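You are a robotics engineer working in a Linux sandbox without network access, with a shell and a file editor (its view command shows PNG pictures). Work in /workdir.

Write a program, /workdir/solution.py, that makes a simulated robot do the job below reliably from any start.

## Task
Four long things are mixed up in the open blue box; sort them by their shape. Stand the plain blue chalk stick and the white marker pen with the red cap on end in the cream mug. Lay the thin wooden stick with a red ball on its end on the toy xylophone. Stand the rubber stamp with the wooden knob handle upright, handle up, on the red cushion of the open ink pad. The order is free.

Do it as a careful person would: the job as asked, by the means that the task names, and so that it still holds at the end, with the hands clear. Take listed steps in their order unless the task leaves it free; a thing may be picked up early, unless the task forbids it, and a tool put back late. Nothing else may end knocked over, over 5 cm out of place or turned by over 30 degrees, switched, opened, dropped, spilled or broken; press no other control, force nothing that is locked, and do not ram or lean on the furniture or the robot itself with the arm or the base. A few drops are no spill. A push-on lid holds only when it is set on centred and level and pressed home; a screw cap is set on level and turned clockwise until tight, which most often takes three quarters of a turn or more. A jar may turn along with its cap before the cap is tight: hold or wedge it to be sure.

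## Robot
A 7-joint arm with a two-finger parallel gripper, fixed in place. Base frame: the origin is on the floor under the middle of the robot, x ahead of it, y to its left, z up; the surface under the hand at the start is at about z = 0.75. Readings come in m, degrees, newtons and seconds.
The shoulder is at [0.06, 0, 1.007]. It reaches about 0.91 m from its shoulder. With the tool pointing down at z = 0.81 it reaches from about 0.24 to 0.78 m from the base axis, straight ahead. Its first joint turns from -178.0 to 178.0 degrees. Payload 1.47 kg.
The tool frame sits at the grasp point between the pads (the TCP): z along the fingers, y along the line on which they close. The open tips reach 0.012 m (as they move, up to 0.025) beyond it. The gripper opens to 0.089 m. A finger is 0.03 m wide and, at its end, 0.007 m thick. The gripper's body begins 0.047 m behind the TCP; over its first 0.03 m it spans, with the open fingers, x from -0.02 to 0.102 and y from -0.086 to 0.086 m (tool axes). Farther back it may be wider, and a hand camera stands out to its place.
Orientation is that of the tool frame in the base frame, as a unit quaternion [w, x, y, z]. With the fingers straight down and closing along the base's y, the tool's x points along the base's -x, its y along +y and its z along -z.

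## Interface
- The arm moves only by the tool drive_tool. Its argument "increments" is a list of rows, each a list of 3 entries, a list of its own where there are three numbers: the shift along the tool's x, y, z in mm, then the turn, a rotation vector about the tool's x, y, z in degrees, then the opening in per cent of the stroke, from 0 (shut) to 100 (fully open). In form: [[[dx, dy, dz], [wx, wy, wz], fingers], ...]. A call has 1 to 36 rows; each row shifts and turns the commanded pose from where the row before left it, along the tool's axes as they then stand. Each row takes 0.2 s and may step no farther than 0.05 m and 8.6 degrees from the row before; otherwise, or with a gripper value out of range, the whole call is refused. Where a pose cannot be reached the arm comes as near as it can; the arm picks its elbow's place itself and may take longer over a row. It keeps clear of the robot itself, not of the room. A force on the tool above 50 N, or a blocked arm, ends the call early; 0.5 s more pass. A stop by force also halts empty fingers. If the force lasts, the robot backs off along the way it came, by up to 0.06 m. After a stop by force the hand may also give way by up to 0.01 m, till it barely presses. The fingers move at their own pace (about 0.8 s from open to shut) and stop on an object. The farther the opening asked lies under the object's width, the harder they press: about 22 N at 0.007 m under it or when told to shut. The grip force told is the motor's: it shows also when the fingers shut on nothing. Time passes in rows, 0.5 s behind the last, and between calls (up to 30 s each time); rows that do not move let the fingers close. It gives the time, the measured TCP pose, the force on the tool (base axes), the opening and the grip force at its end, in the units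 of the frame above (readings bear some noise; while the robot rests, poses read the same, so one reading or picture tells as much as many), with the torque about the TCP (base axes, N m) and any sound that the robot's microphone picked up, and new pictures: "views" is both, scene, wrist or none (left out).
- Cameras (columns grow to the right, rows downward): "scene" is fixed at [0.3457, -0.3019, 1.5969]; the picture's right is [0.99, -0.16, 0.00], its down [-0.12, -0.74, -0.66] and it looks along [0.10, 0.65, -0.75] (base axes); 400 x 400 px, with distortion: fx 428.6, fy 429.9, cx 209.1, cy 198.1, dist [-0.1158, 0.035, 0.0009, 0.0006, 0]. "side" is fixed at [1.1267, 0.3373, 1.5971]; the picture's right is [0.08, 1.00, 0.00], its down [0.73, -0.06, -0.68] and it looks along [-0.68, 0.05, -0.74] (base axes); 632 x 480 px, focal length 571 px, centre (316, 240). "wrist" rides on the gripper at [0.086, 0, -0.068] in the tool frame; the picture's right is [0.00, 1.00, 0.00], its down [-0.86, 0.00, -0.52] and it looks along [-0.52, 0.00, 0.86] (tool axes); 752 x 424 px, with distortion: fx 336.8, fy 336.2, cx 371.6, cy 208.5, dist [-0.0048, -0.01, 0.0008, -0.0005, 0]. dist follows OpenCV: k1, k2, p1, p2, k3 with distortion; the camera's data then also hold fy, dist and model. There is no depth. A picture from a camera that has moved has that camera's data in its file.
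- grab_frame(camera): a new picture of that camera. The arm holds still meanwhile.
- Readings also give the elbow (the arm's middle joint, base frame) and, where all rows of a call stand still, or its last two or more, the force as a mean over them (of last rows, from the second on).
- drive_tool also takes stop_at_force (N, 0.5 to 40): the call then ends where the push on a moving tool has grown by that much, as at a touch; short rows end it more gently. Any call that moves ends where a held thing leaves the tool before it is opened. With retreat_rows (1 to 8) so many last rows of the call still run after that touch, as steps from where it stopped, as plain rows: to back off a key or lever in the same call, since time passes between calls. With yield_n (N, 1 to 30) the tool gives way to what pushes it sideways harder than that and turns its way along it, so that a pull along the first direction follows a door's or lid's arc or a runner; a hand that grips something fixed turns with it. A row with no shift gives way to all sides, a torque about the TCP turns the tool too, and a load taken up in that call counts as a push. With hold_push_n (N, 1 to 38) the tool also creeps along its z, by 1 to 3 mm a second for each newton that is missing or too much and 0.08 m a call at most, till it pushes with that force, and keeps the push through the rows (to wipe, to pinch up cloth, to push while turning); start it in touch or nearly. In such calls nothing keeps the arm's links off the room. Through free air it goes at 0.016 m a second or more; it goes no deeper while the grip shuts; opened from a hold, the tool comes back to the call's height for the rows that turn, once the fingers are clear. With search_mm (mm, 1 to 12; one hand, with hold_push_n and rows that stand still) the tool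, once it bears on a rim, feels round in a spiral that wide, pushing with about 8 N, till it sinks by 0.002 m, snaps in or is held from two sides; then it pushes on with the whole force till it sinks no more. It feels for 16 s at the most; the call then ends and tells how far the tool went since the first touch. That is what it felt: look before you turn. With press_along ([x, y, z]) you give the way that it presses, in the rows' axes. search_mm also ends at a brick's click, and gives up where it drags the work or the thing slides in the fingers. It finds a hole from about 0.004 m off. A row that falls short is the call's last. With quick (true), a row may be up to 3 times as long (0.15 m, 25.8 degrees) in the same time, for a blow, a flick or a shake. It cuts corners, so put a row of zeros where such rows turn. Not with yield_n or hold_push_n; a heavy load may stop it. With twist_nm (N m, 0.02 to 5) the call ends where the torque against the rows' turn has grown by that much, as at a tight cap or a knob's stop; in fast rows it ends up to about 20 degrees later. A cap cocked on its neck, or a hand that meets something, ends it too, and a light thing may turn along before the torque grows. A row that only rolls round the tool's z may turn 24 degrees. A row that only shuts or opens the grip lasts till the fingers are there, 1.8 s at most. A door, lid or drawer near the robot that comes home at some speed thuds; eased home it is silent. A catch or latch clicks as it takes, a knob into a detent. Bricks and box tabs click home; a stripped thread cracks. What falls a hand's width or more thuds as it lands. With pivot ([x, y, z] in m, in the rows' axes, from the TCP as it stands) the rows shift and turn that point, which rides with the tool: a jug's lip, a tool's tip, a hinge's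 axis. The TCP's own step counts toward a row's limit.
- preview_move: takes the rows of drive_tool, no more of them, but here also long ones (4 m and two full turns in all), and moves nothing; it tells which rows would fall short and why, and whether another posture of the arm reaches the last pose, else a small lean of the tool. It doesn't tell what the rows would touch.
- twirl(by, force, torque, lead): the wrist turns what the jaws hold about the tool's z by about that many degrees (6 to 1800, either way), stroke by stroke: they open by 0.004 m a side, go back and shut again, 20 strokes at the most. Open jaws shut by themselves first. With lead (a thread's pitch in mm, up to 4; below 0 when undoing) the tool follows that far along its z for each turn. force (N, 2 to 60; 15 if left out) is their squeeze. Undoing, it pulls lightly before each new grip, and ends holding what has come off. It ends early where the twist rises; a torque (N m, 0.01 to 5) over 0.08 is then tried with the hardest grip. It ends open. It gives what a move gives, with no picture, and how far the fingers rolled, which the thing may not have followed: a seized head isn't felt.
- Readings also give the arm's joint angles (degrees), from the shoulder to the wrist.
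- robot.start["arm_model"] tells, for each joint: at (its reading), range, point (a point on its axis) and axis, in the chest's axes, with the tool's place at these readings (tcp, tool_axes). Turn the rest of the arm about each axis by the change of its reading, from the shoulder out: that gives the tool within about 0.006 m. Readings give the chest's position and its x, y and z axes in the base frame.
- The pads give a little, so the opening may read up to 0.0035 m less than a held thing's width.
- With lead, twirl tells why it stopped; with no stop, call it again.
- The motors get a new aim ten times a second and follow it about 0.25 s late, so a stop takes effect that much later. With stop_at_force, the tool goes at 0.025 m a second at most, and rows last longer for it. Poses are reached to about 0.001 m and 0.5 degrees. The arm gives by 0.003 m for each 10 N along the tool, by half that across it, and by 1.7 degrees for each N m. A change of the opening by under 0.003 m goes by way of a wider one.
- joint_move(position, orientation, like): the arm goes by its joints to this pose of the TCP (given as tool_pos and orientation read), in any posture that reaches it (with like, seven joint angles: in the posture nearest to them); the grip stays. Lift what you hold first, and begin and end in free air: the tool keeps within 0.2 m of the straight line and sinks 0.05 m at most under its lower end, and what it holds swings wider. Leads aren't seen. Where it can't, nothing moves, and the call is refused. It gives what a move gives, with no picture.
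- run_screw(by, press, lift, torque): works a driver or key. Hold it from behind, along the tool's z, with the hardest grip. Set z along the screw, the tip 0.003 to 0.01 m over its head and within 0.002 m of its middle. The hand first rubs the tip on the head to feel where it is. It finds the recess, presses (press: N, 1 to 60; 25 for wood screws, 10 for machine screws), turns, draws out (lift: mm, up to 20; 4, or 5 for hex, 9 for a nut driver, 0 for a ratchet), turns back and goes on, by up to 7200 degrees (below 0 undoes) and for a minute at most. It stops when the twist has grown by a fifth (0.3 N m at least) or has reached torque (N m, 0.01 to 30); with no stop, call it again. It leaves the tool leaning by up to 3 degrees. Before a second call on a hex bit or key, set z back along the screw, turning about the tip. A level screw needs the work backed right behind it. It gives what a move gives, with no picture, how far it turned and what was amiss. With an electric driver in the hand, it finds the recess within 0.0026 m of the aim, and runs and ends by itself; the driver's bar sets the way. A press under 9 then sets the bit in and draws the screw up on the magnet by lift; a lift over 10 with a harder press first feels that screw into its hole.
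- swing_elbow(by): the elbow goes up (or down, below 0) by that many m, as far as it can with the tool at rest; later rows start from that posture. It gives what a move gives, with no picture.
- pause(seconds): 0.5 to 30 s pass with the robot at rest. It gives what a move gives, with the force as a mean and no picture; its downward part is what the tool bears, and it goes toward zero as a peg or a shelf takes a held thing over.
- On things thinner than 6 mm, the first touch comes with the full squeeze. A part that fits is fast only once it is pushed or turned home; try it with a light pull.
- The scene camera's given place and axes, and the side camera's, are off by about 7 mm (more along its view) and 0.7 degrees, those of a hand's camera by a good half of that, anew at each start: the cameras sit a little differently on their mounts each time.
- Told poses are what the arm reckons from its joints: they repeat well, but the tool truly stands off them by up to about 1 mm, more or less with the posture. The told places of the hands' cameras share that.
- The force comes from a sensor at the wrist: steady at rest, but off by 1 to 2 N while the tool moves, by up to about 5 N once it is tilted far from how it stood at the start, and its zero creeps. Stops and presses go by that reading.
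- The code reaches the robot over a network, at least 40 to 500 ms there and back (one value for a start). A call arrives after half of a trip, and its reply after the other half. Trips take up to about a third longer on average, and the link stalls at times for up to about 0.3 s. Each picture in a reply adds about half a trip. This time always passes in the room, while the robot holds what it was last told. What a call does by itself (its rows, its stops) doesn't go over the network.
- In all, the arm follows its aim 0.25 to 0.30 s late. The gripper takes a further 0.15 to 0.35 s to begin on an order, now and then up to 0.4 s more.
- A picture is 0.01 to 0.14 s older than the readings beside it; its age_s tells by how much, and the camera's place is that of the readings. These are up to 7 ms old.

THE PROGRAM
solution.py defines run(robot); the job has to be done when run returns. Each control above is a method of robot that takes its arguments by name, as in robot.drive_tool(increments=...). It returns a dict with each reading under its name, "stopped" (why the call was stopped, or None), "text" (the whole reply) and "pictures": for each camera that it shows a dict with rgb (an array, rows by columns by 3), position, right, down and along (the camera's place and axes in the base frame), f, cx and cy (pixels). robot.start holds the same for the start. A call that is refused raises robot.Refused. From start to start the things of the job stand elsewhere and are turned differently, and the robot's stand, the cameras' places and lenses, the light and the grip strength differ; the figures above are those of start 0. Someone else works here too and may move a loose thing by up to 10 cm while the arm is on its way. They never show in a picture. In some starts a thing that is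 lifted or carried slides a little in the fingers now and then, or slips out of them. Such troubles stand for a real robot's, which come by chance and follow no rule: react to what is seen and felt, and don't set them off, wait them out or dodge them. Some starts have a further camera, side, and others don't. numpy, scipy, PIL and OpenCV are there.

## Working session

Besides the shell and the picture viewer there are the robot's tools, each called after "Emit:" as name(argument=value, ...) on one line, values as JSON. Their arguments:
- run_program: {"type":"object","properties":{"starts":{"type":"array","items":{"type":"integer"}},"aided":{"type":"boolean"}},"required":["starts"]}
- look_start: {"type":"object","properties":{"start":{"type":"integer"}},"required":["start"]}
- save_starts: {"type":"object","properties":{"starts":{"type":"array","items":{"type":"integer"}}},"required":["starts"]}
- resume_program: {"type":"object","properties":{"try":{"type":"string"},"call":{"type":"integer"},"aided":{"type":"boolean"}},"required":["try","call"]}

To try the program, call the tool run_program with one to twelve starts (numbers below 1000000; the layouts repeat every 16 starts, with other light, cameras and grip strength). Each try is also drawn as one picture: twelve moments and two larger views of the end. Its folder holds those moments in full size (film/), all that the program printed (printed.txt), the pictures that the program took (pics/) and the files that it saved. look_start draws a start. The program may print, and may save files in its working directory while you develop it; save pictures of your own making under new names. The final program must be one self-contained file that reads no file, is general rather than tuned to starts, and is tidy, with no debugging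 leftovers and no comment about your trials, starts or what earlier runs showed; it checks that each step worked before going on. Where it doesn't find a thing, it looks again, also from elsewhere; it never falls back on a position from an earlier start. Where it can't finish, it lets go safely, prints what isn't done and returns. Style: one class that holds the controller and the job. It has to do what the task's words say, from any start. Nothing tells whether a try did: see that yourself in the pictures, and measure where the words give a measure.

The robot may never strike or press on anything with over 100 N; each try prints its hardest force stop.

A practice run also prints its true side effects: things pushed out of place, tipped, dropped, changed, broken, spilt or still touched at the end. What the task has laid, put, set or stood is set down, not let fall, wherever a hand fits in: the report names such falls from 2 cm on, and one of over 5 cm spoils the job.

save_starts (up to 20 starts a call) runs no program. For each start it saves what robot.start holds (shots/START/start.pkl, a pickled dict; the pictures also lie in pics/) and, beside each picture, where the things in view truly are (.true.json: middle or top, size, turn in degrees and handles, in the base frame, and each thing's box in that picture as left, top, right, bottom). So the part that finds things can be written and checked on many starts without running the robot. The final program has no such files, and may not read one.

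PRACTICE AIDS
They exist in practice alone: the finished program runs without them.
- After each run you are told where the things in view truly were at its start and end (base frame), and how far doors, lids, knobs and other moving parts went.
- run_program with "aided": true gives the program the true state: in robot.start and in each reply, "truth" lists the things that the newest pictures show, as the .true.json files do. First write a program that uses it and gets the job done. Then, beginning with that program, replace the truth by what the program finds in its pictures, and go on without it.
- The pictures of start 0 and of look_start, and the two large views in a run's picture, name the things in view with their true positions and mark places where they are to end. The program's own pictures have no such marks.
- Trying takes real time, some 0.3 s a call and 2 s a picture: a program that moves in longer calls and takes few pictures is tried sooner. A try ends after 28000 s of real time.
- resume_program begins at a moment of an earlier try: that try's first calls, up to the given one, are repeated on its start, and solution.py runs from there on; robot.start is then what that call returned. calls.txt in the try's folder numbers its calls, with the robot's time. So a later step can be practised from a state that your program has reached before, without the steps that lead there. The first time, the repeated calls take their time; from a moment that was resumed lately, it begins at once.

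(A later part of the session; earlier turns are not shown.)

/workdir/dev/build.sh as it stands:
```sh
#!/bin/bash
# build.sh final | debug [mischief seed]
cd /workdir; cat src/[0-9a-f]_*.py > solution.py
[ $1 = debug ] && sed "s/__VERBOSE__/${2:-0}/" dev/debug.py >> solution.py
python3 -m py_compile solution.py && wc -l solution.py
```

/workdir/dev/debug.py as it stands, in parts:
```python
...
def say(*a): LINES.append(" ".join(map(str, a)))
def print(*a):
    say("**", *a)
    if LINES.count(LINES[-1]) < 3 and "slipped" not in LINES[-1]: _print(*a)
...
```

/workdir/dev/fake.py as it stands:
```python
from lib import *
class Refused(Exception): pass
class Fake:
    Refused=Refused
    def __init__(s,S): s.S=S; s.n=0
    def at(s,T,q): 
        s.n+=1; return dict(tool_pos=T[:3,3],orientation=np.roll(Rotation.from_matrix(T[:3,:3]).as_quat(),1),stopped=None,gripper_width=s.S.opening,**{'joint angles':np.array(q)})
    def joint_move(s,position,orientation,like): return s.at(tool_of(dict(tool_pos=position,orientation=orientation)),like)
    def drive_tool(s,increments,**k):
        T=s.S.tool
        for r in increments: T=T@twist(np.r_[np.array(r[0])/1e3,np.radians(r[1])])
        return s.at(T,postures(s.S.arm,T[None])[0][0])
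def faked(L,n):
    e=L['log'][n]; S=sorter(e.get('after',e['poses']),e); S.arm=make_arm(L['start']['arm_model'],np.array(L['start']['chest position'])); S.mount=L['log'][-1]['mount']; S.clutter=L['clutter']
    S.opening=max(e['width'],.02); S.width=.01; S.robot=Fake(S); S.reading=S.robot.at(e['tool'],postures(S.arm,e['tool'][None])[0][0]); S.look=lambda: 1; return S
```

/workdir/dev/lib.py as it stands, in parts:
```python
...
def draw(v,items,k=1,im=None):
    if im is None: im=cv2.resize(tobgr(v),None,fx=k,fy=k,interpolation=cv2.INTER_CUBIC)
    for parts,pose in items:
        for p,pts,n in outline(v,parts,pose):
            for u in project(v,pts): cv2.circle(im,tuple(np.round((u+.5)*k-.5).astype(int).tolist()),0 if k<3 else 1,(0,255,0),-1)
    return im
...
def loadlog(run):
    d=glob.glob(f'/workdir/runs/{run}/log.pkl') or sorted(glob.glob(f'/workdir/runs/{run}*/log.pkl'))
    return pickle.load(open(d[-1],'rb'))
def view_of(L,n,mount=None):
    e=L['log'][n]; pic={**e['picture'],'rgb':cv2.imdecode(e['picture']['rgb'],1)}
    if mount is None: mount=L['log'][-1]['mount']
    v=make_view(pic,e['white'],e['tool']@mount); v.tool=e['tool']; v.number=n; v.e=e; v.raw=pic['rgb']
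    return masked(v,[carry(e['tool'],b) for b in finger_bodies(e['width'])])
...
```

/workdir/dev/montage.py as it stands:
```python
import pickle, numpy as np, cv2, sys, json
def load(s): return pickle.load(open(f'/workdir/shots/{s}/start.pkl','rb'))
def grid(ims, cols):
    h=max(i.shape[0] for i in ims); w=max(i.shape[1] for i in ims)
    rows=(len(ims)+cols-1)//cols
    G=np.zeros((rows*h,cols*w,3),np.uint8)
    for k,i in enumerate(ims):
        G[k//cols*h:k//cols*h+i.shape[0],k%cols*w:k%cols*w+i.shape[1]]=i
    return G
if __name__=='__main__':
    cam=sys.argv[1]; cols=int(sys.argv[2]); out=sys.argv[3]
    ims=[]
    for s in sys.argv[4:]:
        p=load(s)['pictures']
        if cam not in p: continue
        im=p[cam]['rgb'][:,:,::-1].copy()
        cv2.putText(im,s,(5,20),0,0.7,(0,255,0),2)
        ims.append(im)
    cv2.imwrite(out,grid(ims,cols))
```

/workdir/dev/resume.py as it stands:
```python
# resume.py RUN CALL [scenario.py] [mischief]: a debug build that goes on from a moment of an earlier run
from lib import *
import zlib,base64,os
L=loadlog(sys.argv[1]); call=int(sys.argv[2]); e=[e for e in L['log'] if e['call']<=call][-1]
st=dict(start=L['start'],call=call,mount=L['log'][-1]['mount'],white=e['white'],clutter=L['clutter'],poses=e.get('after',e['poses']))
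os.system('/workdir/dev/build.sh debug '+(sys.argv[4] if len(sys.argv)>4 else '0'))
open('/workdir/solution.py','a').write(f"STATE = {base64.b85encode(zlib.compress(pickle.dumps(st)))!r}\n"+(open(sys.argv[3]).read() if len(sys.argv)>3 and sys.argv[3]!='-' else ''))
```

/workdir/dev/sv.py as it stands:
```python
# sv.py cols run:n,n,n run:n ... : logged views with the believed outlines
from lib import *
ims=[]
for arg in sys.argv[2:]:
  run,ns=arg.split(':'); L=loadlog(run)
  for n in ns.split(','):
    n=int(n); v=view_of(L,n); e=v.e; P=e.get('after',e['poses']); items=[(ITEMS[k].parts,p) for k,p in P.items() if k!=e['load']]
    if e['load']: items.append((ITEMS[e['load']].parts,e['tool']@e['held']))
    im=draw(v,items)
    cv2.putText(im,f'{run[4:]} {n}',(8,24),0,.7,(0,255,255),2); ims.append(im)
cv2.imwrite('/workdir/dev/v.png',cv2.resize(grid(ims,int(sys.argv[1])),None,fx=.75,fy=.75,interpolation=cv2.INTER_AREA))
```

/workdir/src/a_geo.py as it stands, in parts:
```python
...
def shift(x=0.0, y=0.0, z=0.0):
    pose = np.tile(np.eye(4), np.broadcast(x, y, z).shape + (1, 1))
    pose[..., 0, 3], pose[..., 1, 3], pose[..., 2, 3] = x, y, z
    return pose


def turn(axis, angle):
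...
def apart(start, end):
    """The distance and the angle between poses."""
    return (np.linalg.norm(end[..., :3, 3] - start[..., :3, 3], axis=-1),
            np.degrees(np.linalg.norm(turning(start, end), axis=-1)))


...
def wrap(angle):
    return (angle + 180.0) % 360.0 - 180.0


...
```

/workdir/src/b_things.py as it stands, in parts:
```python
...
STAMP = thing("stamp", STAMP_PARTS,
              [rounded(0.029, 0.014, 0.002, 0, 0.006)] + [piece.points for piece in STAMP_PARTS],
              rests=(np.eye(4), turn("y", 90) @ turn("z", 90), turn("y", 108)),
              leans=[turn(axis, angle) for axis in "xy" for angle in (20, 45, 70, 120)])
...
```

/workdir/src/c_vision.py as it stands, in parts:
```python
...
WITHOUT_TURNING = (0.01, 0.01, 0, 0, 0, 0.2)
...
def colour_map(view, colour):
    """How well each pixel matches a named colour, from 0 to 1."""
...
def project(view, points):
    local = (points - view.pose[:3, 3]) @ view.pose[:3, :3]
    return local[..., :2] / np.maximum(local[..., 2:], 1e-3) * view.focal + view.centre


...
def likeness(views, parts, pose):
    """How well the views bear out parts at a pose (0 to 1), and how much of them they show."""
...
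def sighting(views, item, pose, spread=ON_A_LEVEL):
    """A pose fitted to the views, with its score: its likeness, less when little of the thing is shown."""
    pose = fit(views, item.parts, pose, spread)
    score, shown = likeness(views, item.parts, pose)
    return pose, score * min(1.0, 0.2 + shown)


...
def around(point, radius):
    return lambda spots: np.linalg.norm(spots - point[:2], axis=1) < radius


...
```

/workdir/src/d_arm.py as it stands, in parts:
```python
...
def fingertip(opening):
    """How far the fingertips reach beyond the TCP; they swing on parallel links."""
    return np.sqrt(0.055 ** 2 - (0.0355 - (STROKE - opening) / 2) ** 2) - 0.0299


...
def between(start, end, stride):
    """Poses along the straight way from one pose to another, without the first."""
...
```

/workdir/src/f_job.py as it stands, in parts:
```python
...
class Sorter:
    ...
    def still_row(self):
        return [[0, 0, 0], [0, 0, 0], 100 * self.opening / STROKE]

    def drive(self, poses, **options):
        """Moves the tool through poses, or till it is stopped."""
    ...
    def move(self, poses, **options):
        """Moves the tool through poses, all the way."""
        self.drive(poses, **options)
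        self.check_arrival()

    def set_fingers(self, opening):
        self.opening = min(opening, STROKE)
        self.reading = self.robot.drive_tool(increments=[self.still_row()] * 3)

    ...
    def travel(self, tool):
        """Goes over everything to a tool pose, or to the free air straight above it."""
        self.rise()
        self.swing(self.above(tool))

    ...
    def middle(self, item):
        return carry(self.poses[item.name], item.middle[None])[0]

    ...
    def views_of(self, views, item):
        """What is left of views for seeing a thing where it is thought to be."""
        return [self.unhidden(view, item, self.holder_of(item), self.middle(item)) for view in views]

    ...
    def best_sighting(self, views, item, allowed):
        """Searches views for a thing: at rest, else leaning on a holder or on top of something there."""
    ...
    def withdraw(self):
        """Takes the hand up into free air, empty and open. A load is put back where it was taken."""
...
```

```bash
cd /workdir; grep "x:" runs/022_start41/log.txt | cut -c1-190
```

```text
** x: off 0.01 len -0.04 push 4 pitch -8 flip 0
** x:   down marker [0.554, 0.336, 0.763] yaw -88.0 tilt 17 tip [0.5642 0.3358 0.7718] F [0.2, 0.1, -0.1] box [0.509, 0.337]
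** x:   step marker [0.535, 0.336, 0.762] yaw -90.0 tilt 145 tip [0.5241 0.3357 0.7694] F [-0.3, -1.0, 2.7] box [0.509, 0.337]
** x:   up   marker [0.535, 0.336, 0.762] yaw -90.0 tilt 145 tip [0.5235 0.3358 0.8733] F [0.1, 0.4, -0.1] box [0.509, 0.337]
** x: off 0.01 len 0.03 push 4 pitch -8 flip 0
** x:   down marker [0.535, 0.336, 0.762] yaw -90.0 tilt 145 tip [0.5254 0.3363 0.7694] F [-0.1, 0.0, -0.1] box [0.509, 0.337]
** x:   step marker [0.549, 0.336, 0.762] yaw -88.0 tilt 54 tip [0.5562 0.3374 0.7713] F [-0.3, 0.4, 3.5] box [0.51, 0.338]
** x:   up   marker [0.549, 0.336, 0.762] yaw -88.0 tilt 54 tip [0.5567 0.3362 0.872 ] F [0.2, 0.1, -0.6] box [0.51, 0.338]
** x: off 0.01 len -0.04 push 4 pitch -8 flip 0
** x:   down marker [0.549, 0.336, 0.762] yaw -88.0 tilt 54 tip [0.5587 0.3358 0.7719] F [0.0, 0.2, -0.1] box [0.51, 0.338]
** x:   step marker [0.546, 0.337, 0.762] yaw -88.0 tilt 72 tip [0.553  0.3363 0.7725] F [0.5, -0.4, 4.7] box [0.51, 0.338]
** x:   step marker [0.542, 0.337, 0.763] yaw -89.0 tilt 97 tip [0.5449 0.3365 0.7727] F [0.0, -0.8, 4.6] box [0.51, 0.338]
** x:   step marker [0.538, 0.337, 0.763] yaw -90.0 tilt 125 tip [0.5356 0.3363 0.7716] F [-0.8, -0.4, 3.4] box [0.51, 0.338]
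** x:   step marker [0.535, 0.337, 0.762] yaw -90.0 tilt 150 tip [0.5277 0.3362 0.7698] F [-0.1, -1.2, 3.8] box [0.51, 0.338]
** x:   step marker [0.531, 0.337, 0.762] yaw -91.0 tilt 176 tip [0.52   0.3363 0.7694] F [0.2, -0.1, 3.0] box [0.51, 0.338]
** x:   up   marker [0.53, 0.337, 0.763] yaw -91.0 tilt 179 tip [0.5201 0.336  0.8716] F [0.1, 0.1, -0.6] box [0.51, 0.338]
** x: off 0.01 len 0.03 push 2 pitch -8 flip 0
** x:   down marker [0.53, 0.337, 0.762] yaw -91.0 tilt 179 tip [0.5197 0.3366 0.7693] F [0.6, 0.2, -0.3] box [0.51, 0.338]
** x:   step marker [0.545, 0.337, 0.763] yaw -89.0 tilt 84 tip [0.5497 0.3373 0.773 ] F [0.2, 0.5, 2.2] box [0.51, 0.338]
** x:   up   marker [0.582, 0.338, 0.763] yaw -88.0 tilt 144 tip [0.5494 0.336  0.8733] F [0.3, -0.4, -0.4] box [0.51, 0.338]
```

```bash
cd /workdir/dev; grep "take marker" ../runs/021_start36/log.txt; cat > sc_roll.py <<'E'
def where(s):
    r = s.robot.drive_tool(increments=[s.still_row()], views="wrist"); s.reading = r
    T = r["truth"]; T = T.get("things") if isinstance(T, dict) else T
    return next((t for t in T if t["name"] == "marker pen"), None)
def stroke(s, m, length, push, pitch, lift):
    c = np.array(m["centre"]); d = -np.sign(c[1] - 0.3 + 1e-4); F = shift(c[0], c[1], 0.7715) @ turn("z", 90 + wrap(2 * m["yaw"]) / 2)
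    T = F @ shift(-d * length / 4) @ turn("y", pitch) @ turn("x", 180) @ shift(z=-fingertip(0.0))
    s.set_fingers(0.0); s.move(between(s.tool, shift(z=0.012) @ T, 0.008), stop_at_force=6) if apart(s.tool, T)[0] < 0.08 else (s.travel(T), s.move(between(s.tool, shift(z=0.012) @ T, 0.005), stop_at_force=6))
    s.drive(between(s.tool, shift(z=-0.02) @ s.tool, 0.001), stop_at_force=3)
    s.move(between(s.tool, shift(*(d * length * F[:3, 0])) @ s.tool, 0.002), hold_push_n=push); a = where(s); f = s.reading["ft_force"][2]
    if lift: s.move(between(s.tool, shift(z=0.003) @ s.tool, lift))
    s.move(between(s.tool, shift(z=0.03) @ s.tool, 0.012)); b = where(s)
    say(f"** x: push {push} pitch {pitch} lift {lift} len {1e3*d*length:.0f} rolled {1e3*(a['centre'][1]-c[1]):.0f} F {f} tilt {a['tilt']} ({a['tilt']%18:.0f}) -> {b['tilt']} flung {1e3*(b['centre'][1]-a['centre'][1]):.0f}"); return b
def scenario(s):
    s.run = lambda: None; s.withdraw(); s.travel(shift(0.5, 0.3, 0.8) @ turn("z", 90) @ turn("x", 180)); m = where(s); rng = np.random.default_rng(1)
    for args in PLAN:
        for k in range(9): m = stroke(s, m, rng.uniform(0.012, 0.036), *args)
PLAN = [(4, 0, 0.0002), (4, 8, 0.0002), (2, 8, 0.0002), (4, 0, 0), (4, 8, 0)]
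E
python3 resume.py 021_start36 $(grep -m1 "take marker" ../runs/021_start36/log.txt | awk '{print $4}') sc_roll.py
```

```text
take marker call 126 t=255
take marker call 155 t=324
1620 solution.py
```

Emit:
resume_program(try="021_start36", call=126, aided=true)

```text
start 36: the program ran to its end; ended at 954 s after 346 calls; force stops 0; side effects: none; picture: runs/023_start36/film.png
truly, at the start (base frame, m): chalk stick middle [0.535, 0.225, 0.802], turned -90.0 degrees; mug top [0.354, -0.068, 0.757], turned 176.0 degrees; rubber stamp middle [0.47, 0.215, 0.793], turned -90.0 degrees; ink pad top [0.349, 0.677, 0.764], turned 77.0 degrees; marker pen middle [0.5, 0.3, 0.763], turned 0.0 degrees; xylophone mallet middle [0.5, 0.372, 0.765], turned -32.0 degrees; toy xylophone middle [0.671, 0.234, 0.771], turned 170.0 degrees; mug middle [0.336, -0.067, 0.797], turned 176.0 degrees; nail polish bottle cap middle [0.631, -0.217, 0.795], turned -90.0 degrees; nail polish bottle cap middle [0.625, -0.247, 0.795], turned -90.0 degrees; nail polish bottle cap middle [0.601, -0.268, 0.795], turned -90.0 degrees; nail polish bottle cap middle [0.577, -0.289, 0.795], turned -90.0 degrees; nail polish bottle cap middle [0.673, -0.205, 0.795], turned -90.0 degrees; nail polish bottle cap middle [0.658, -0.232, 0.795], turned -90.0 degrees; nail polish bottle middle [0.631, -0.217, 0.786], turned -90.0 degrees; rice cake bag middle [0.436, -0.289, 0.764], turned -167.0 degrees
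truly, at the end (base frame, m): chalk stick middle [0.359, -0.064, 0.805], turned -141.0 degrees; mug top [0.354, -0.068, 0.757], turned 176.0 degrees; rubber stamp middle [0.345, 0.676, 0.803], turned 76.0 degrees; ink pad top [0.35, 0.677, 0.764], turned 77.0 degrees; marker pen middle [0.51, 0.361, 0.762], turned 6.0 degrees; xylophone mallet middle [0.672, 0.239, 0.801], turned 79.0 degrees; toy xylophone middle [0.671, 0.234, 0.771], turned 170.0 degrees; gift box middle [0.515, 0.273, 0.798], turned -89.0 degrees; gift box lid middle [0.649, 0.62, 0.839], turned -88.0 degrees; gift box middle [0.649, 0.62, 0.798], turned -88.0 degrees; song book middle [0.661, 0.02, 0.756], turned -102.0 degrees; ink pad middle [0.315, 0.685, 0.758], turned 77.0 degrees; rear wheels middle [0.916, 0.264, 0.763], turned to -0.0 degrees (shut 0.0, open 360.0); wooden lorry middle [0.926, 0.236, 0.777], turned -70.0 degrees; mug middle [0.336, -0.067, 0.797], turned 176.0 degrees; front wheels middle [0.936, 0.208, 0.763], turned to -0.0 degrees (shut 0.0, open 360.0)
truly, parts that move: rear wheels turns from 0 (shut) to 360 (open) degrees: -0 at the start, -0 to -0 on the way, -0 at the end; front wheels turns from 0 (shut) to 360 (open) degrees: -0 at the start, -0 to -0 on the way, -0 at the end
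end t 954.3 calls 472 pics 0 cpu 3
```

```bash
cd /workdir; grep "x:" runs/023_start36/log.txt | cut -c7-190
```

```text
push 4 pitch 0 lift 0.0002 len -24 rolled -11 F 5.6 tilt 75 (3) -> 162 flung 44
push 4 pitch 0 lift 0.0002 len -35 rolled -18 F 2.9 tilt 87 (15) -> 90 flung 0
push 4 pitch 0 lift 0.0002 len -15 rolled -9 F 4.9 tilt 39 (3) -> 36 flung 0
push 4 pitch 0 lift 0.0002 len -35 rolled -16 F 5.1 tilt 67 (13) -> 18 flung 7
push 4 pitch 0 lift 0.0002 len 19 rolled 10 F 4.7 tilt 41 (5) -> 36 flung -1
push 4 pitch 0 lift 0.0002 len -22 rolled -11 F 4.8 tilt 34 (16) -> 36 flung 0
push 4 pitch 0 lift 0.0002 len 32 rolled 17 F 3.2 tilt 67 (13) -> 72 flung 1
push 4 pitch 0 lift 0.0002 len -22 rolled -13 F 4.3 tilt 0 (0) -> 0 flung 0
push 4 pitch 0 lift 0.0002 len -25 rolled -11 F 5.2 tilt 76 (4) -> 162 flung 44
push 4 pitch 8 lift 0.0002 len -13 rolled -7 F 4.9 tilt 175 (13) -> 179 flung 1
push 4 pitch 8 lift 0.0002 len -30 rolled -22 F 4.7 tilt 137 (11) -> 144 flung 2
push 4 pitch 8 lift 0.0002 len -25 rolled -17 F 3.9 tilt 90 (0) -> 90 flung 0
push 4 pitch 8 lift 0.0002 len 20 rolled 13 F 5.0 tilt 151 (7) -> 144 flung -1
push 4 pitch 8 lift 0.0002 len -31 rolled -19 F 4.6 tilt 72 (0) -> 72 flung 0
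push 4 pitch 8 lift 0.0002 len 19 rolled 11 F 4.5 tilt 133 (7) -> 126 flung -1
push 4 pitch 8 lift 0.0002 len 23 rolled 14 F 3.4 tilt 166 (4) -> 162 flung 0
push 4 pitch 8 lift 0.0002 len -15 rolled -8 F 4.2 tilt 147 (3) -> 144 flung 0
push 4 pitch 8 lift 0.0002 len 22 rolled 11 F 4.3 tilt 145 (1) -> 145 flung 0
push 2 pitch 8 lift 0.0002 len -17 rolled -8 F 0.6 tilt 157 (13) -> 162 flung 0
push 2 pitch 8 lift 0.0002 len -18 rolled -10 F 0.4 tilt 152 (8) -> 144 flung -2
push 2 pitch 8 lift 0.0002 len 30 rolled 15 F 3.2 tilt 119 (11) -> 54 flung -47
push 2 pitch 8 lift 0.0002 len 19 rolled 7 F 2.1 tilt 2 (2) -> 0 flung 0
push 2 pitch 8 lift 0.0002 len 24 rolled 12 F 0.4 tilt 72 (0) -> 72 flung 0
push 2 pitch 8 lift 0.0002 len 36 rolled 17 F 2.4 tilt 145 (1) -> 144 flung 0
push 2 pitch 8 lift 0.0002 len 35 rolled -6 F 0.1 tilt 108 (0) -> 108 flung 0
push 2 pitch 8 lift 0.0002 len 29 rolled 14 F 0.1 tilt 179 (17) -> 179 flung 0
push 2 pitch 8 lift 0.0002 len -25 rolled -13 F 0.2 tilt 112 (4) -> 108 flung -1
push 4 pitch 0 lift 0 len 19 rolled 11 F 3.6 tilt 174 (12) -> 179 flung 1
push 4 pitch 0 lift 0 len -16 rolled -8 F 4.9 tilt 129 (3) -> 126 flung -1
push 4 pitch 0 lift 0 len 35 rolled 18 F 4.8 tilt 122 (14) -> 54 flung -47
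push 4 pitch 0 lift 0 len 24 rolled 12 F 4.0 tilt 28 (10) -> 18 flung -1
push 4 pitch 0 lift 0 len 15 rolled 8 F 2.8 tilt 68 (14) -> 72 flung 1
push 4 pitch 0 lift 0 len 27 rolled 15 F 4.4 tilt 162 (0) -> 162 flung 0
push 4 pitch 0 lift 0 len 31 rolled 16 F 4.2 tilt 97 (7) -> 179 flung 44
push 4 pitch 0 lift 0 len -27 rolled -15 F 3.8 tilt 90 (0) -> 90 flung 0
push 4 pitch 0 lift 0 len -34 rolled -18 F 3.3 tilt 22 (4) -> 18 flung 0
push 4 pitch 8 lift 0 len -13 rolled -5 F 3.2 tilt 57 (3) -> 54 flung 0
push 4 pitch 8 lift 0 len -25 rolled -12 F 2.7 tilt 132 (6) -> 54 flung -45
push 4 pitch 8 lift 0 len 23 rolled 11 F 3.1 tilt 20 (2) -> 18 flung 0
push 4 pitch 8 lift 0 len 13 rolled 7 F 3.6 tilt 62 (8) -> 54 flung -1
push 4 pitch 8 lift 0 len 27 rolled 15 F 4.6 tilt 135 (9) -> 126 flung -2
push 4 pitch 8 lift 0 len 32 rolled 13 F 3.8 tilt 152 (8) -> 162 flung -1
push 4 pitch 8 lift 0 len -26 rolled -16 F 4.3 tilt 112 (4) -> 108 flung -1
push 4 pitch 8 lift 0 len 18 rolled 12 F 4.8 tilt 162 (0) -> 162 flung 0
push 4 pitch 8 lift 0 len 32 rolled 16 F 3.1 tilt 92 (2) -> 162 flung 46
```

```bash
cd /workdir; grep -h REFUSED runs/02[01]_*/log.txt runs/019_*/log.txt | python3 -c "
import sys,re
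for l in sys.stdin:
    n=[float(x) for x in re.findall(r'-?\d+\.\d+(?:e-?\d+)?',l)]
    print(l.split()[1],[round(x,3) for x in n[:7]],[round(x) for x in n[7:]])" | head -40; sed -n 183,196p runs/021_start40/calls.txt | cut -c1-420; python3 -c "
import pickle;s=pickle.load(open('shots/0/start.pkl','rb'));print(s['arm_model']['range'])"; cat dev/t16.py
```

```text
172] [0.288, -0.211, 0.968, -0.055, 0.843, 0.319, 0.43] [-71, -26, -5, 152, 49, 77]
189] [0.274, -0.127, 0.967, -0.137, 0.778, 0.456, 0.411] [-66, -31, -5, 155, 40, 88]
190] [0.3, -0.087, 0.987, -0.147, 0.611, 0.666, 0.401] [-53, -27, -4, 148, 38, 93]
219] [0.355, 0.119, 1.004, -0.322, 0.624, 0.684, 0.198] [-5, -23, -2, 140, 40, 85]
143] [0.358, -0.154, 0.991, -0.204, 0.855, 0.355, 0.318] [-52, -20, -2, 139, 41, 81]
188] [0.288, -0.176, 0.967, -0.086, 0.819, 0.375, 0.427] [-69, -29, -5, 153, 46, 81]
189] [0.32, -0.144, 0.987, -0.098, 0.674, 0.601, 0.418] [-59, -22, -4, 144, 42, 88]
187] [0.253, 0.054, 1.008, -0.131, 0.838, -0.242, -0.471] [-9, -11, -1, 131, 20, 115]
194] [0.259, 0.056, 1.008, -0.13, 0.839, -0.24, -0.471] [-9, -9, -1, 130, 20, 115]
201] [0.261, 0.056, 1.008, -0.131, 0.838, -0.242, -0.471] [-9, -9, -1, 130, 20, 115]
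241] [0.251, 0.053, 1.008, -0.136, 0.841, -0.242, -0.465] [-10, -12, -1, 132, 20, 114]
248] [0.26, 0.055, 1.008, -0.138, 0.84, -0.245, -0.464] [-10, -10, -1, 130, 21, 114]
255] [0.259, 0.054, 1.008, -0.14, 0.839, -0.248, -0.463] [-10, -10, -1, 131, 21, 114]
391] [0.256, 0.053, 1.007, -0.159, 0.809, -0.224, -0.52] [-11, -5, -1, 129, 21, 118]
191] [0.39, -0.04, 0.97, -0.275, 0.879, 0.266, 0.284] [-31, -27, -4, 151, 48, 70]
196] [0.395, -0.035, 0.977, -0.277, 0.878, 0.272, 0.282] [-30, -27, -4, 149, 48, 71]
217] [-0.003, 0.276, 1.13, 0.072, 0.917, 0.161, 0.359] [130, -20, 1, 116, -32, 113]
307] [0.71, 0.286, 0.909, 0.047, 0.182, 0.977, 0.098] [21, 44, 1, 66, 7, 60]
183 419.4 s drive_tool
184 423.3 s joint_move
185 427.1 s joint_move
186 428.2 s drive_tool
187 432.5 s joint_move
188 436.3 s joint_move
189 437.2 s drive_tool
190 441.2 s joint_move
191 445.0 s joint_move
192 445.9 s drive_tool
193 450.5 s joint_move
194 454.2 s joint_move
195 455.2 s drive_tool
196 459.1 s joint_move
[[-175.0, 175.0], [-116.0, 118.0], [-175.0, 175.0], [-3.0, 181.0], [-175.0, 175.0], [-95.0, 178.0], [-175.0, 175.0]]
# planner coverage for things that lie anywhere in the box
from t5 import *
from multiprocessing import Pool
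import os,collections
CL={}
def clutter_of(s):
    if not CL:
        if not os.path.exists('/tmp/CL.pkl'):
            pickle.dump({int(n.split('start')[1])%16:L['clutter'] for n,L,b in logs('01[0-9]_*') if L.get('clutter') is not None},open('/tmp/CL.pkl','wb'))
        CL.update(pickle.load(open('/tmp/CL.pkl','rb')))
    return CL.get(s)
def world_for(arm,P,it,s):
    return make_world(arm,P,[carry(P[o.name],b) for o in HOLDERS+LONG_THINGS if o is not it for b in o.bodies],clutter_of(s))
def scenario(k,name,rest):
    clutter_of(0); s=sorted(CL)[k%len(CL)]
    rng=np.random.default_rng(k); arm,P=poses_of(s); it=ITEMS[name]
    order=[o.name for o in LONG_THINGS]
    for o in LONG_THINGS:
        if o is not it and not (it is CHALK and o is MARKER) and (ALONE or order.index(o.name)<order.index(name)):
            w=world_for(arm,P,o,s); G,c=goals(w,o); P[o.name]=G[c.argmin()]
    r=it.rests[rest]; pts=skin(it.bodies,.004)
    while 1:
        x,y,a=rng.uniform(-.13,.13),rng.uniform(-.08,.08),rng.uniform(0,360)
        T=shift(x,y,.004)@turn('z',a)@shift(*-carry(r,it.middle[None])[0,:2])@r
        if (np.abs(carry(T,it.points)[:,:2])<[.1335,.0835]).all():
            Q=carry(P[BOX.name]@T,pts)
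            if not any(over(carry(P[o.name],b),Q).any() for o in LONG_THINGS if o is not it for b in o.bodies): break
    P[name]=P[BOX.name]@T; return arm,P,(x,y,a),s
def one(arg):
    k,name,rest=arg; arm,P,g,s=scenario(k,name,rest); it=ITEMS[name]; t0=time.time(); w=world_for(arm,P,it,s); way=''
    G=goals(w,it)[0]
    for n in range(1,9):
        H=grasps(w,it,P[name])
        r=plan(w,it,H)
        if r is None:
            way+='D' if len(H.costs) else 'd'; st=drag_stroke(w,it,P[name],np.random.default_rng(n))
            if st is None: return name,rest,way+'-stuck',g,time.time()-t0,k
            d=st[1][:3,3]-st[0][:3,3]; ax=P[name][:3,2]*[1,1,0]; ax/=np.linalg.norm(ax)+1e-9
            if it.rolls: d=(d+ax*(d@ax))/2
            P[name]=shift(*d)@P[name]; continue
        P[name]=r[1]
        if np.abs(G-r[1]).max((1,2)).min()<1e-9: return name,rest,way+'G',g,time.time()-t0,k
        way+=('B' if over(carry(P[BOX.name],BOX.bodies[0]),r[1][:3,3]) else 'T')+('^' if abs(r[1][2,2])>.9 else '_')
    return name,rest,way+'-loop',g,time.time()-t0,k
ALONE=int(os.environ.get('ALONE',1))
if __name__=='__main__':
    clutter_of(0); print(sorted(CL))
    N=int(sys.argv[1]); cases=[(c.split(':')[0],int(c.split(':')[1])) for c in sys.argv[2:]]
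    R=[]
    for x in Pool(2).imap_unordered(one,[(k,n,r) for k in range(N) for n,r in cases]): R.append(x); print(x[5],x[:3],np.round(x[3],3),round(x[4]),file=open('/tmp/p16.txt','a'))
    pickle.dump(R,open('/tmp/R16.pkl','wb'))
    for n,r in cases:
        g=[x for x in R if x[:2]==(n,r)]; print(n,r,dict(sorted(collections.Counter(x[2] for x in g).items())),f"t {np.mean([x[4] for x in g]):.1f} max {max(x[4] for x in g):.1f}")
```

```bash
cd /workdir; grep -A22 "set marker call 175" runs/021_start40/log.txt | cut -c1-400 | head -12; sed -n 174,184p runs/021_start40/calls.txt | tr '\n' ';'; cd dev; python3 - <<'E'
from lib import *
L=loadlog('021_start40')
for i,e in enumerate(L['log']):
    if 174<=e['call']<=194: print(i,e['call'],e['clock'],e['load'],e['tool'][:3,3].round(3),e['tool'][:3,2].round(2))
E
```

```text
set marker call 175 t=406 lean 32 w=0.02 grip=28.1
  find chalk v[69, 70] True 0.1s 0.86/0.98 [0.235 0.092 0.805] up 1.00 err [-0.1 -0.  -0. ] tilt 0
  find mug v[69, 70] True 0.1s 0.73/0.61 [0.233 0.085 0.798] up 1.00 err [0.6 0.8]
   [call 187] REFUSED it found no way there; nothing moved {'position': [0.2526006419176865, 0.054225226453420455, 1.0082772392155857], 'orientation': [-0.1305578474201025, 0.838347028417931, -0.2416144996246875, -0.4709048120278301], 'like': [-9.253236671411202, -10.706675502305757, -0.9115437440394771, 131.11587909966806, 19.97278721825552, 114.8130092267
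** setback: it found no way there; nothing moved
  find chalk v[71, 72] True 0.1s 0.87/0.98 [0.235 0.092 0.805] up 1.00 err [-0.  -0.3 -0. ] tilt 0
  find mug v[71, 72] True 0.1s 0.72/0.61 [0.233 0.085 0.797] up 1.00 err [0.8 0.4]
set marker call 193 t=446 lean 57 w=0.02 grip=28.3
   [call 194] REFUSED it found no way there; nothing moved {'position': [0.25898660066839474, 0.05563674459266566, 1.008277239225646], 'orientation': [-0.12985177558415387, 0.8387082864860654, -0.24035747682538725, -0.4710999998847206], 'like': [-8.897627928464544, -9.496631374935049, -0.8237026505228755, 129.91981048346196, 20.227038399875624, 114.72625588
** setback: it found no way there; nothing moved
  find chalk v[73, 74] True 0.1s 0.87/0.98 [0.235 0.092 0.805] up 1.00 err [-0.1 -0.5 -0. ] tilt 0
  find mug v[73, 74] True 0.1s 0.72/0.61 [0.233 0.085 0.798] up 1.00 err [0.6 0.5]
174 405.3 s drive_tool;175 406.2 s drive_tool;176 409.3 s joint_move;177 410.8 s joint_move;178 412.3 s joint_move;179 413.2 s drive_tool;180 414.9 s joint_move;181 416.4 s joint_move;182 418.5 s joint_move;183 419.4 s drive_tool;184 423.3 s joint_move;67 175 406.2 marker [0.449 0.316 0.915] [ 0.01 -0.52 -0.85]
68 179 413.2 marker [0.253 0.055 1.008] [-0.73  0.44 -0.53]
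69 183 419.4 marker [0.191 0.208 0.966] [ 0.73 -0.28 -0.63]
70 186 428.2 marker [ 0.308 -0.04   0.948] [ 0.2   0.81 -0.55]
71 190 437.2 marker [0.191 0.207 0.966] [ 0.73 -0.27 -0.63]
72 193 445.9 marker [ 0.309 -0.041  0.948] [ 0.2   0.81 -0.54]
```

```bash
cd /workdir; grep -A32 "set marker call 379" runs/021_start40/log.txt | cut -c1-130 | grep -v "find chalk\|REFUSED"; grep -h "confirm stamp" runs/02[01]_*/log.txt | awk '{print $3,$4,$5,$7,$8}' | tr '\n' ';'; cd dev; python3 sv.py 2 021_start40:139,144,145,146 021_start41:25,30
```

```text
set marker call 379 t=923 lean 24 w=0.0185 grip=27.7
  find mug v[138, 139] True 0.1s 0.74/0.58 [0.233 0.085 0.798] up 1.00 err [0.7 0.5]
** setback: it found no way there; nothing moved
  find mug v[140, 141] True 0.1s 0.72/0.59 [0.233 0.085 0.798] up 1.00 err [0.5 0.5]
set marker call 397 t=963 lean 57 w=0.0178 grip=28.2
  find mug v[143, 144] True 0.1s 0.70/0.60 [0.233 0.085 0.798] up 1.00 err [0.7 0.4]
  hold marker v145 moved 0.0mm 0.0deg w=0.0178 err [14.   3.3 -0.9] tilt 80
  SLID marker v145 base [-14.   -3.3   0.9] tool [-6.8 -0.1 12.7] tilt 80 up 1.00
  confirm mug v145 True 0.00/0.00 moved 0.0mm 0.0deg err [0.7 0.4]
   [call 407 t=992.0] stopped: stopped in row 11: the force on the tool changed b F=[-1.3, 2.1, 1.7] w=0.0178 z=0.9674
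** setback: a move has ended early: stopped in row 11: the force on the tool changed by as much as was asked; the commanded pose n
  TRUTH chalk stick moved [ -3. -16.   2.] between v145 and v146
  find mug v[146, 147] True 0.1s 0.73/0.53 [0.234 0.081 0.798] up 1.00 err [-0.1  0.2]
set marker call 413 t=1008 lean 57 w=0.0178 grip=27.9
  travel: off 0.4mm 0.3deg joints [33.4, 2.4, 14.6, 120.2, -11.7, 122.7, -11.9] planned [ 48.   2.   0. 120. -12. 123. -13.]
  find mug v[149, 150] True 0.1s 0.69/0.52 [0.234 0.081 0.798] up 1.00 err [ 0.1 -0. ]
  travel: off 0.5mm 0.2deg joints [32.7, 2.5, 15.3, 120.2, -11.7, 122.7, -11.7] planned [ 48.   2.   0. 120. -12. 123. -12.]
  hold marker v151 moved 20.5mm 23.4deg w=0.0178 err [ 1.1  5.8 -0.1] tilt 69
  SLID marker v151 base [-1.1 -5.8  0.1] tool [-2.4  2.1  4.9] tilt 69 up 0.92
  confirm mug v151 True 0.00/0.00 moved 0.0mm 0.0deg err [ 0.1 -0. ]
** setback: the way planned for the marker no longer fits
   [call 431 t=1061.2] stopped: stopped in row 18: the force on the tool changed b F=[0.4, 0.2, 1.5] w=0.0178 z=0.7882
  find blue box v[152, 153] True 0.1s 0.89/0.98 [0.443 0.268 0.798] up 1.00 err [-0.3 -0.2  0.5] tilt 0
  find marker v[152, 153] True 0.4s 0.84/1.00 [0.45  0.247 0.763] up -0.00 err [2.  0.2 1. ] tilt 162
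  find blue box v[154, 155] True 0.1s 0.86/0.92 [0.443 0.267 0.798] up 1.00 err [-0.4 -1.   0.5] tilt 0
  find marker v[154, 155] True 0.3s 0.88/1.00 [0.45  0.247 0.763] up -0.00 err [1.6 0.2 1. ] tilt 162
v25 True 0.94/1.00 1.4mm 0.0deg;v26 True 0.92/1.00 0.5mm 0.0deg;v25 True 0.87/1.00 0.5mm 0.0deg;v26 True 0.52/1.00 2.4mm 0.0deg;v29 True 0.92/1.00 0.7mm 0.0deg;v30 True 0.73/1.00 0.4mm 0.0deg;v28 True 0.94/1.00 1.5mm 0.0deg;v29 True 0.94/1.00 0.1mm 0.0deg;v25 True 0.71/1.00 1.6mm 0.0deg;v26 False 0.43/1.00 0.0mm 0.0deg;v31 True 0.77/1.00 2.0mm 0.0deg;v32 True 0.63/1.00 2.0mm 0.0deg;v25 True 0.93/1.00 0.5mm 0.0deg;v26 True 0.92/1.00 0.2mm 0.0deg;v25 True 0.94/1.00 0.4mm 0.0deg;v26 True 0.88/1.00 0.3mm 0.0deg;v25 True 0.91/1.00 0.8mm 0.0deg;v26 True 0.67/1.00 0.3mm 0.0deg;v25 True 0.93/1.00 0.8mm 0.0deg;v26 True 0.94/1.00 0.3mm 0.0deg;v25 True 0.65/1.00 4.1mm 0.0deg;v26 True 0.52/1.00 1.0mm 0.0deg;v25 True 0.94/1.00 0.3mm 0.0deg;v26 True 0.94/1.00 0.1mm 0.0deg;v25 True 0.78/1.00 1.1mm 0.0deg;v26 True 0.59/1.00 0.5mm 0.0deg;v25 True 0.93/1.00 0.7mm 0.0deg;v26 True 0.74/1.00 0.9mm 0.0deg;v25 True 0.92/1.00 0.4mm 0.0deg;v26 True 0.87/1.00 0.5mm 0.0deg;v25 False 0.80/1.00 0.0mm 0.0deg;v30 False 0.80/1.00 0.0mm 0.0deg;v35 True 0.53/1.00 3.0mm 0.0deg;v36 True 0.41/1.00 0.8mm 0.0deg;v25 True 0.94/1.00 0.2mm 0.0deg;v26 True 0.95/1.00 0.4mm 0.0deg;
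```

View /workdir/dev/v.png

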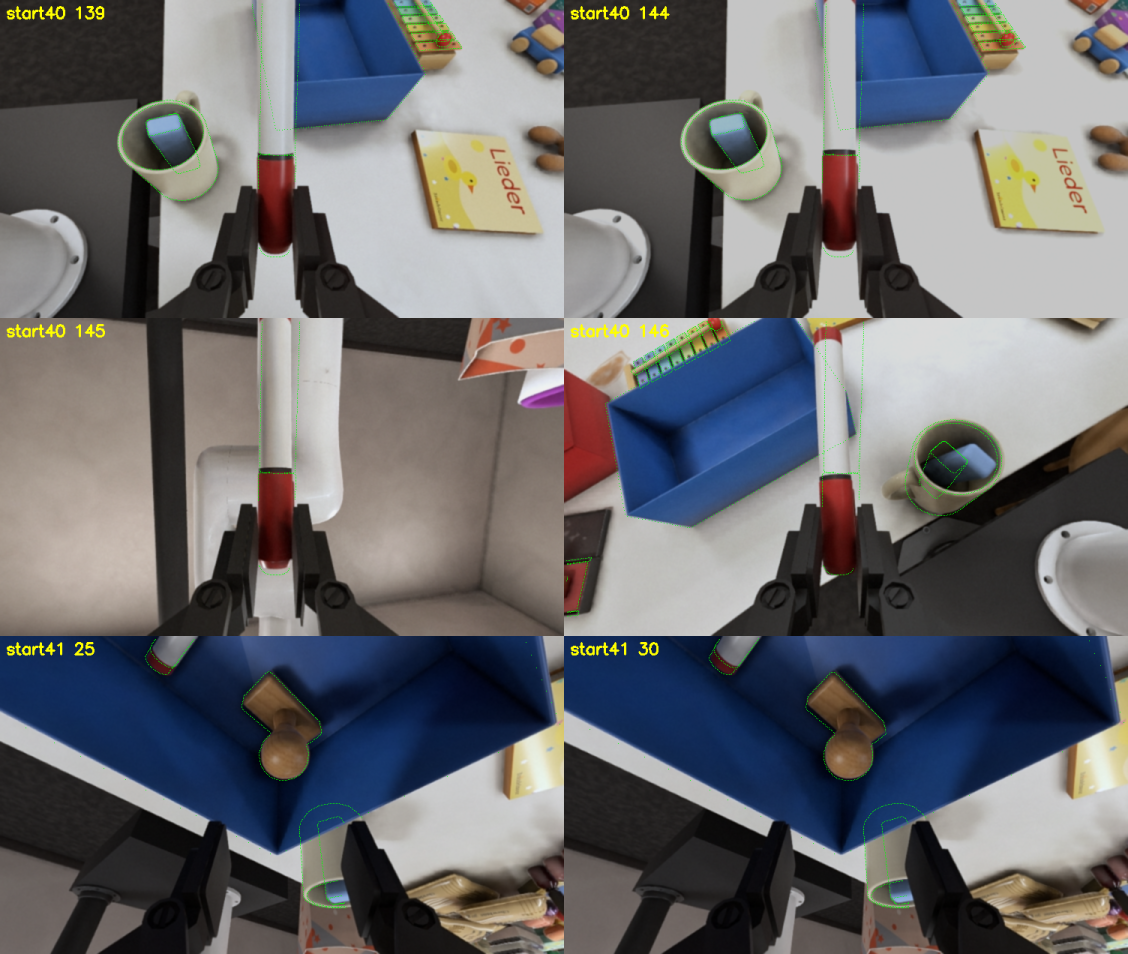

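```bash
cd /workdir/dev; cat > t14.py <<'E'
from fake import *
import re
ims=[]
for run,n in (('021_start41',25),('021_start41',35),('020_start31',26),('021_start36',25)):
    L=loadlog(run); e=L['log'][n]; S=faked(L,n); S.poses=dict(e['poses']); v=view_of(L,n); V=S.views_of([v],STAMP); p0=S.poses['stamp']
    p,s=sighting(V,STAMP,p0,WITHOUT_TURNING); r,rs=S.best_sighting([v],STAMP,around(S.middle(STAMP),.15))
    print(run,n,likeness(V,STAMP.parts,p0),1e3*(p-p0)[:3,3],round(s,2),1e3*(r-p0)[:3,3],round(rs,2))
    im=draw(V[0],[(STAMP.parts,p)],k=3); c=((project(v,S.middle(STAMP)))*3).astype(int); x,y=np.clip(c[0]-280,0,1690),np.clip(c[1]-280,0,710)
    m=cv2.resize(cv2.cvtColor((colour_map(v,'oak')*V[0].clear*255).astype(np.uint8),cv2.COLOR_GRAY2BGR),None,fx=3,fy=3)
    ims+=[im[y:y+560,x:x+560],m[y:y+560,x:x+560]]
cv2.imwrite('v.png',cv2.resize(grid(ims,4),None,fx=.55,fy=.55,interpolation=cv2.INTER_AREA))
E
python3 t14.py
```

```text
021_start41 25 (np.float64(0.8005339189839626), np.float64(1.0)) [-2.5983 -2.5573 -0.    ] 0.54 [ 1.1896 -0.0569 -0.    ] 0.75
021_start41 35 (np.float64(0.7815157245909381), np.float64(1.0)) [-2.4829 -1.6754 -0.    ] 0.53 [ 1.3803  0.9113 -0.    ] 0.75
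020_start31 26 (np.float64(0.4305235018814571), np.float64(1.0)) [-4.527  -3.2457  0.    ] 0.38 [ 0.3848  1.1412 -0.    ] 0.55
021_start36 25 (np.float64(0.7692876791104846), np.float64(1.0)) [-3.3015 -2.3622 -0.    ] 0.65 [-0.501  -0.8861 -0.    ] 0.79
```

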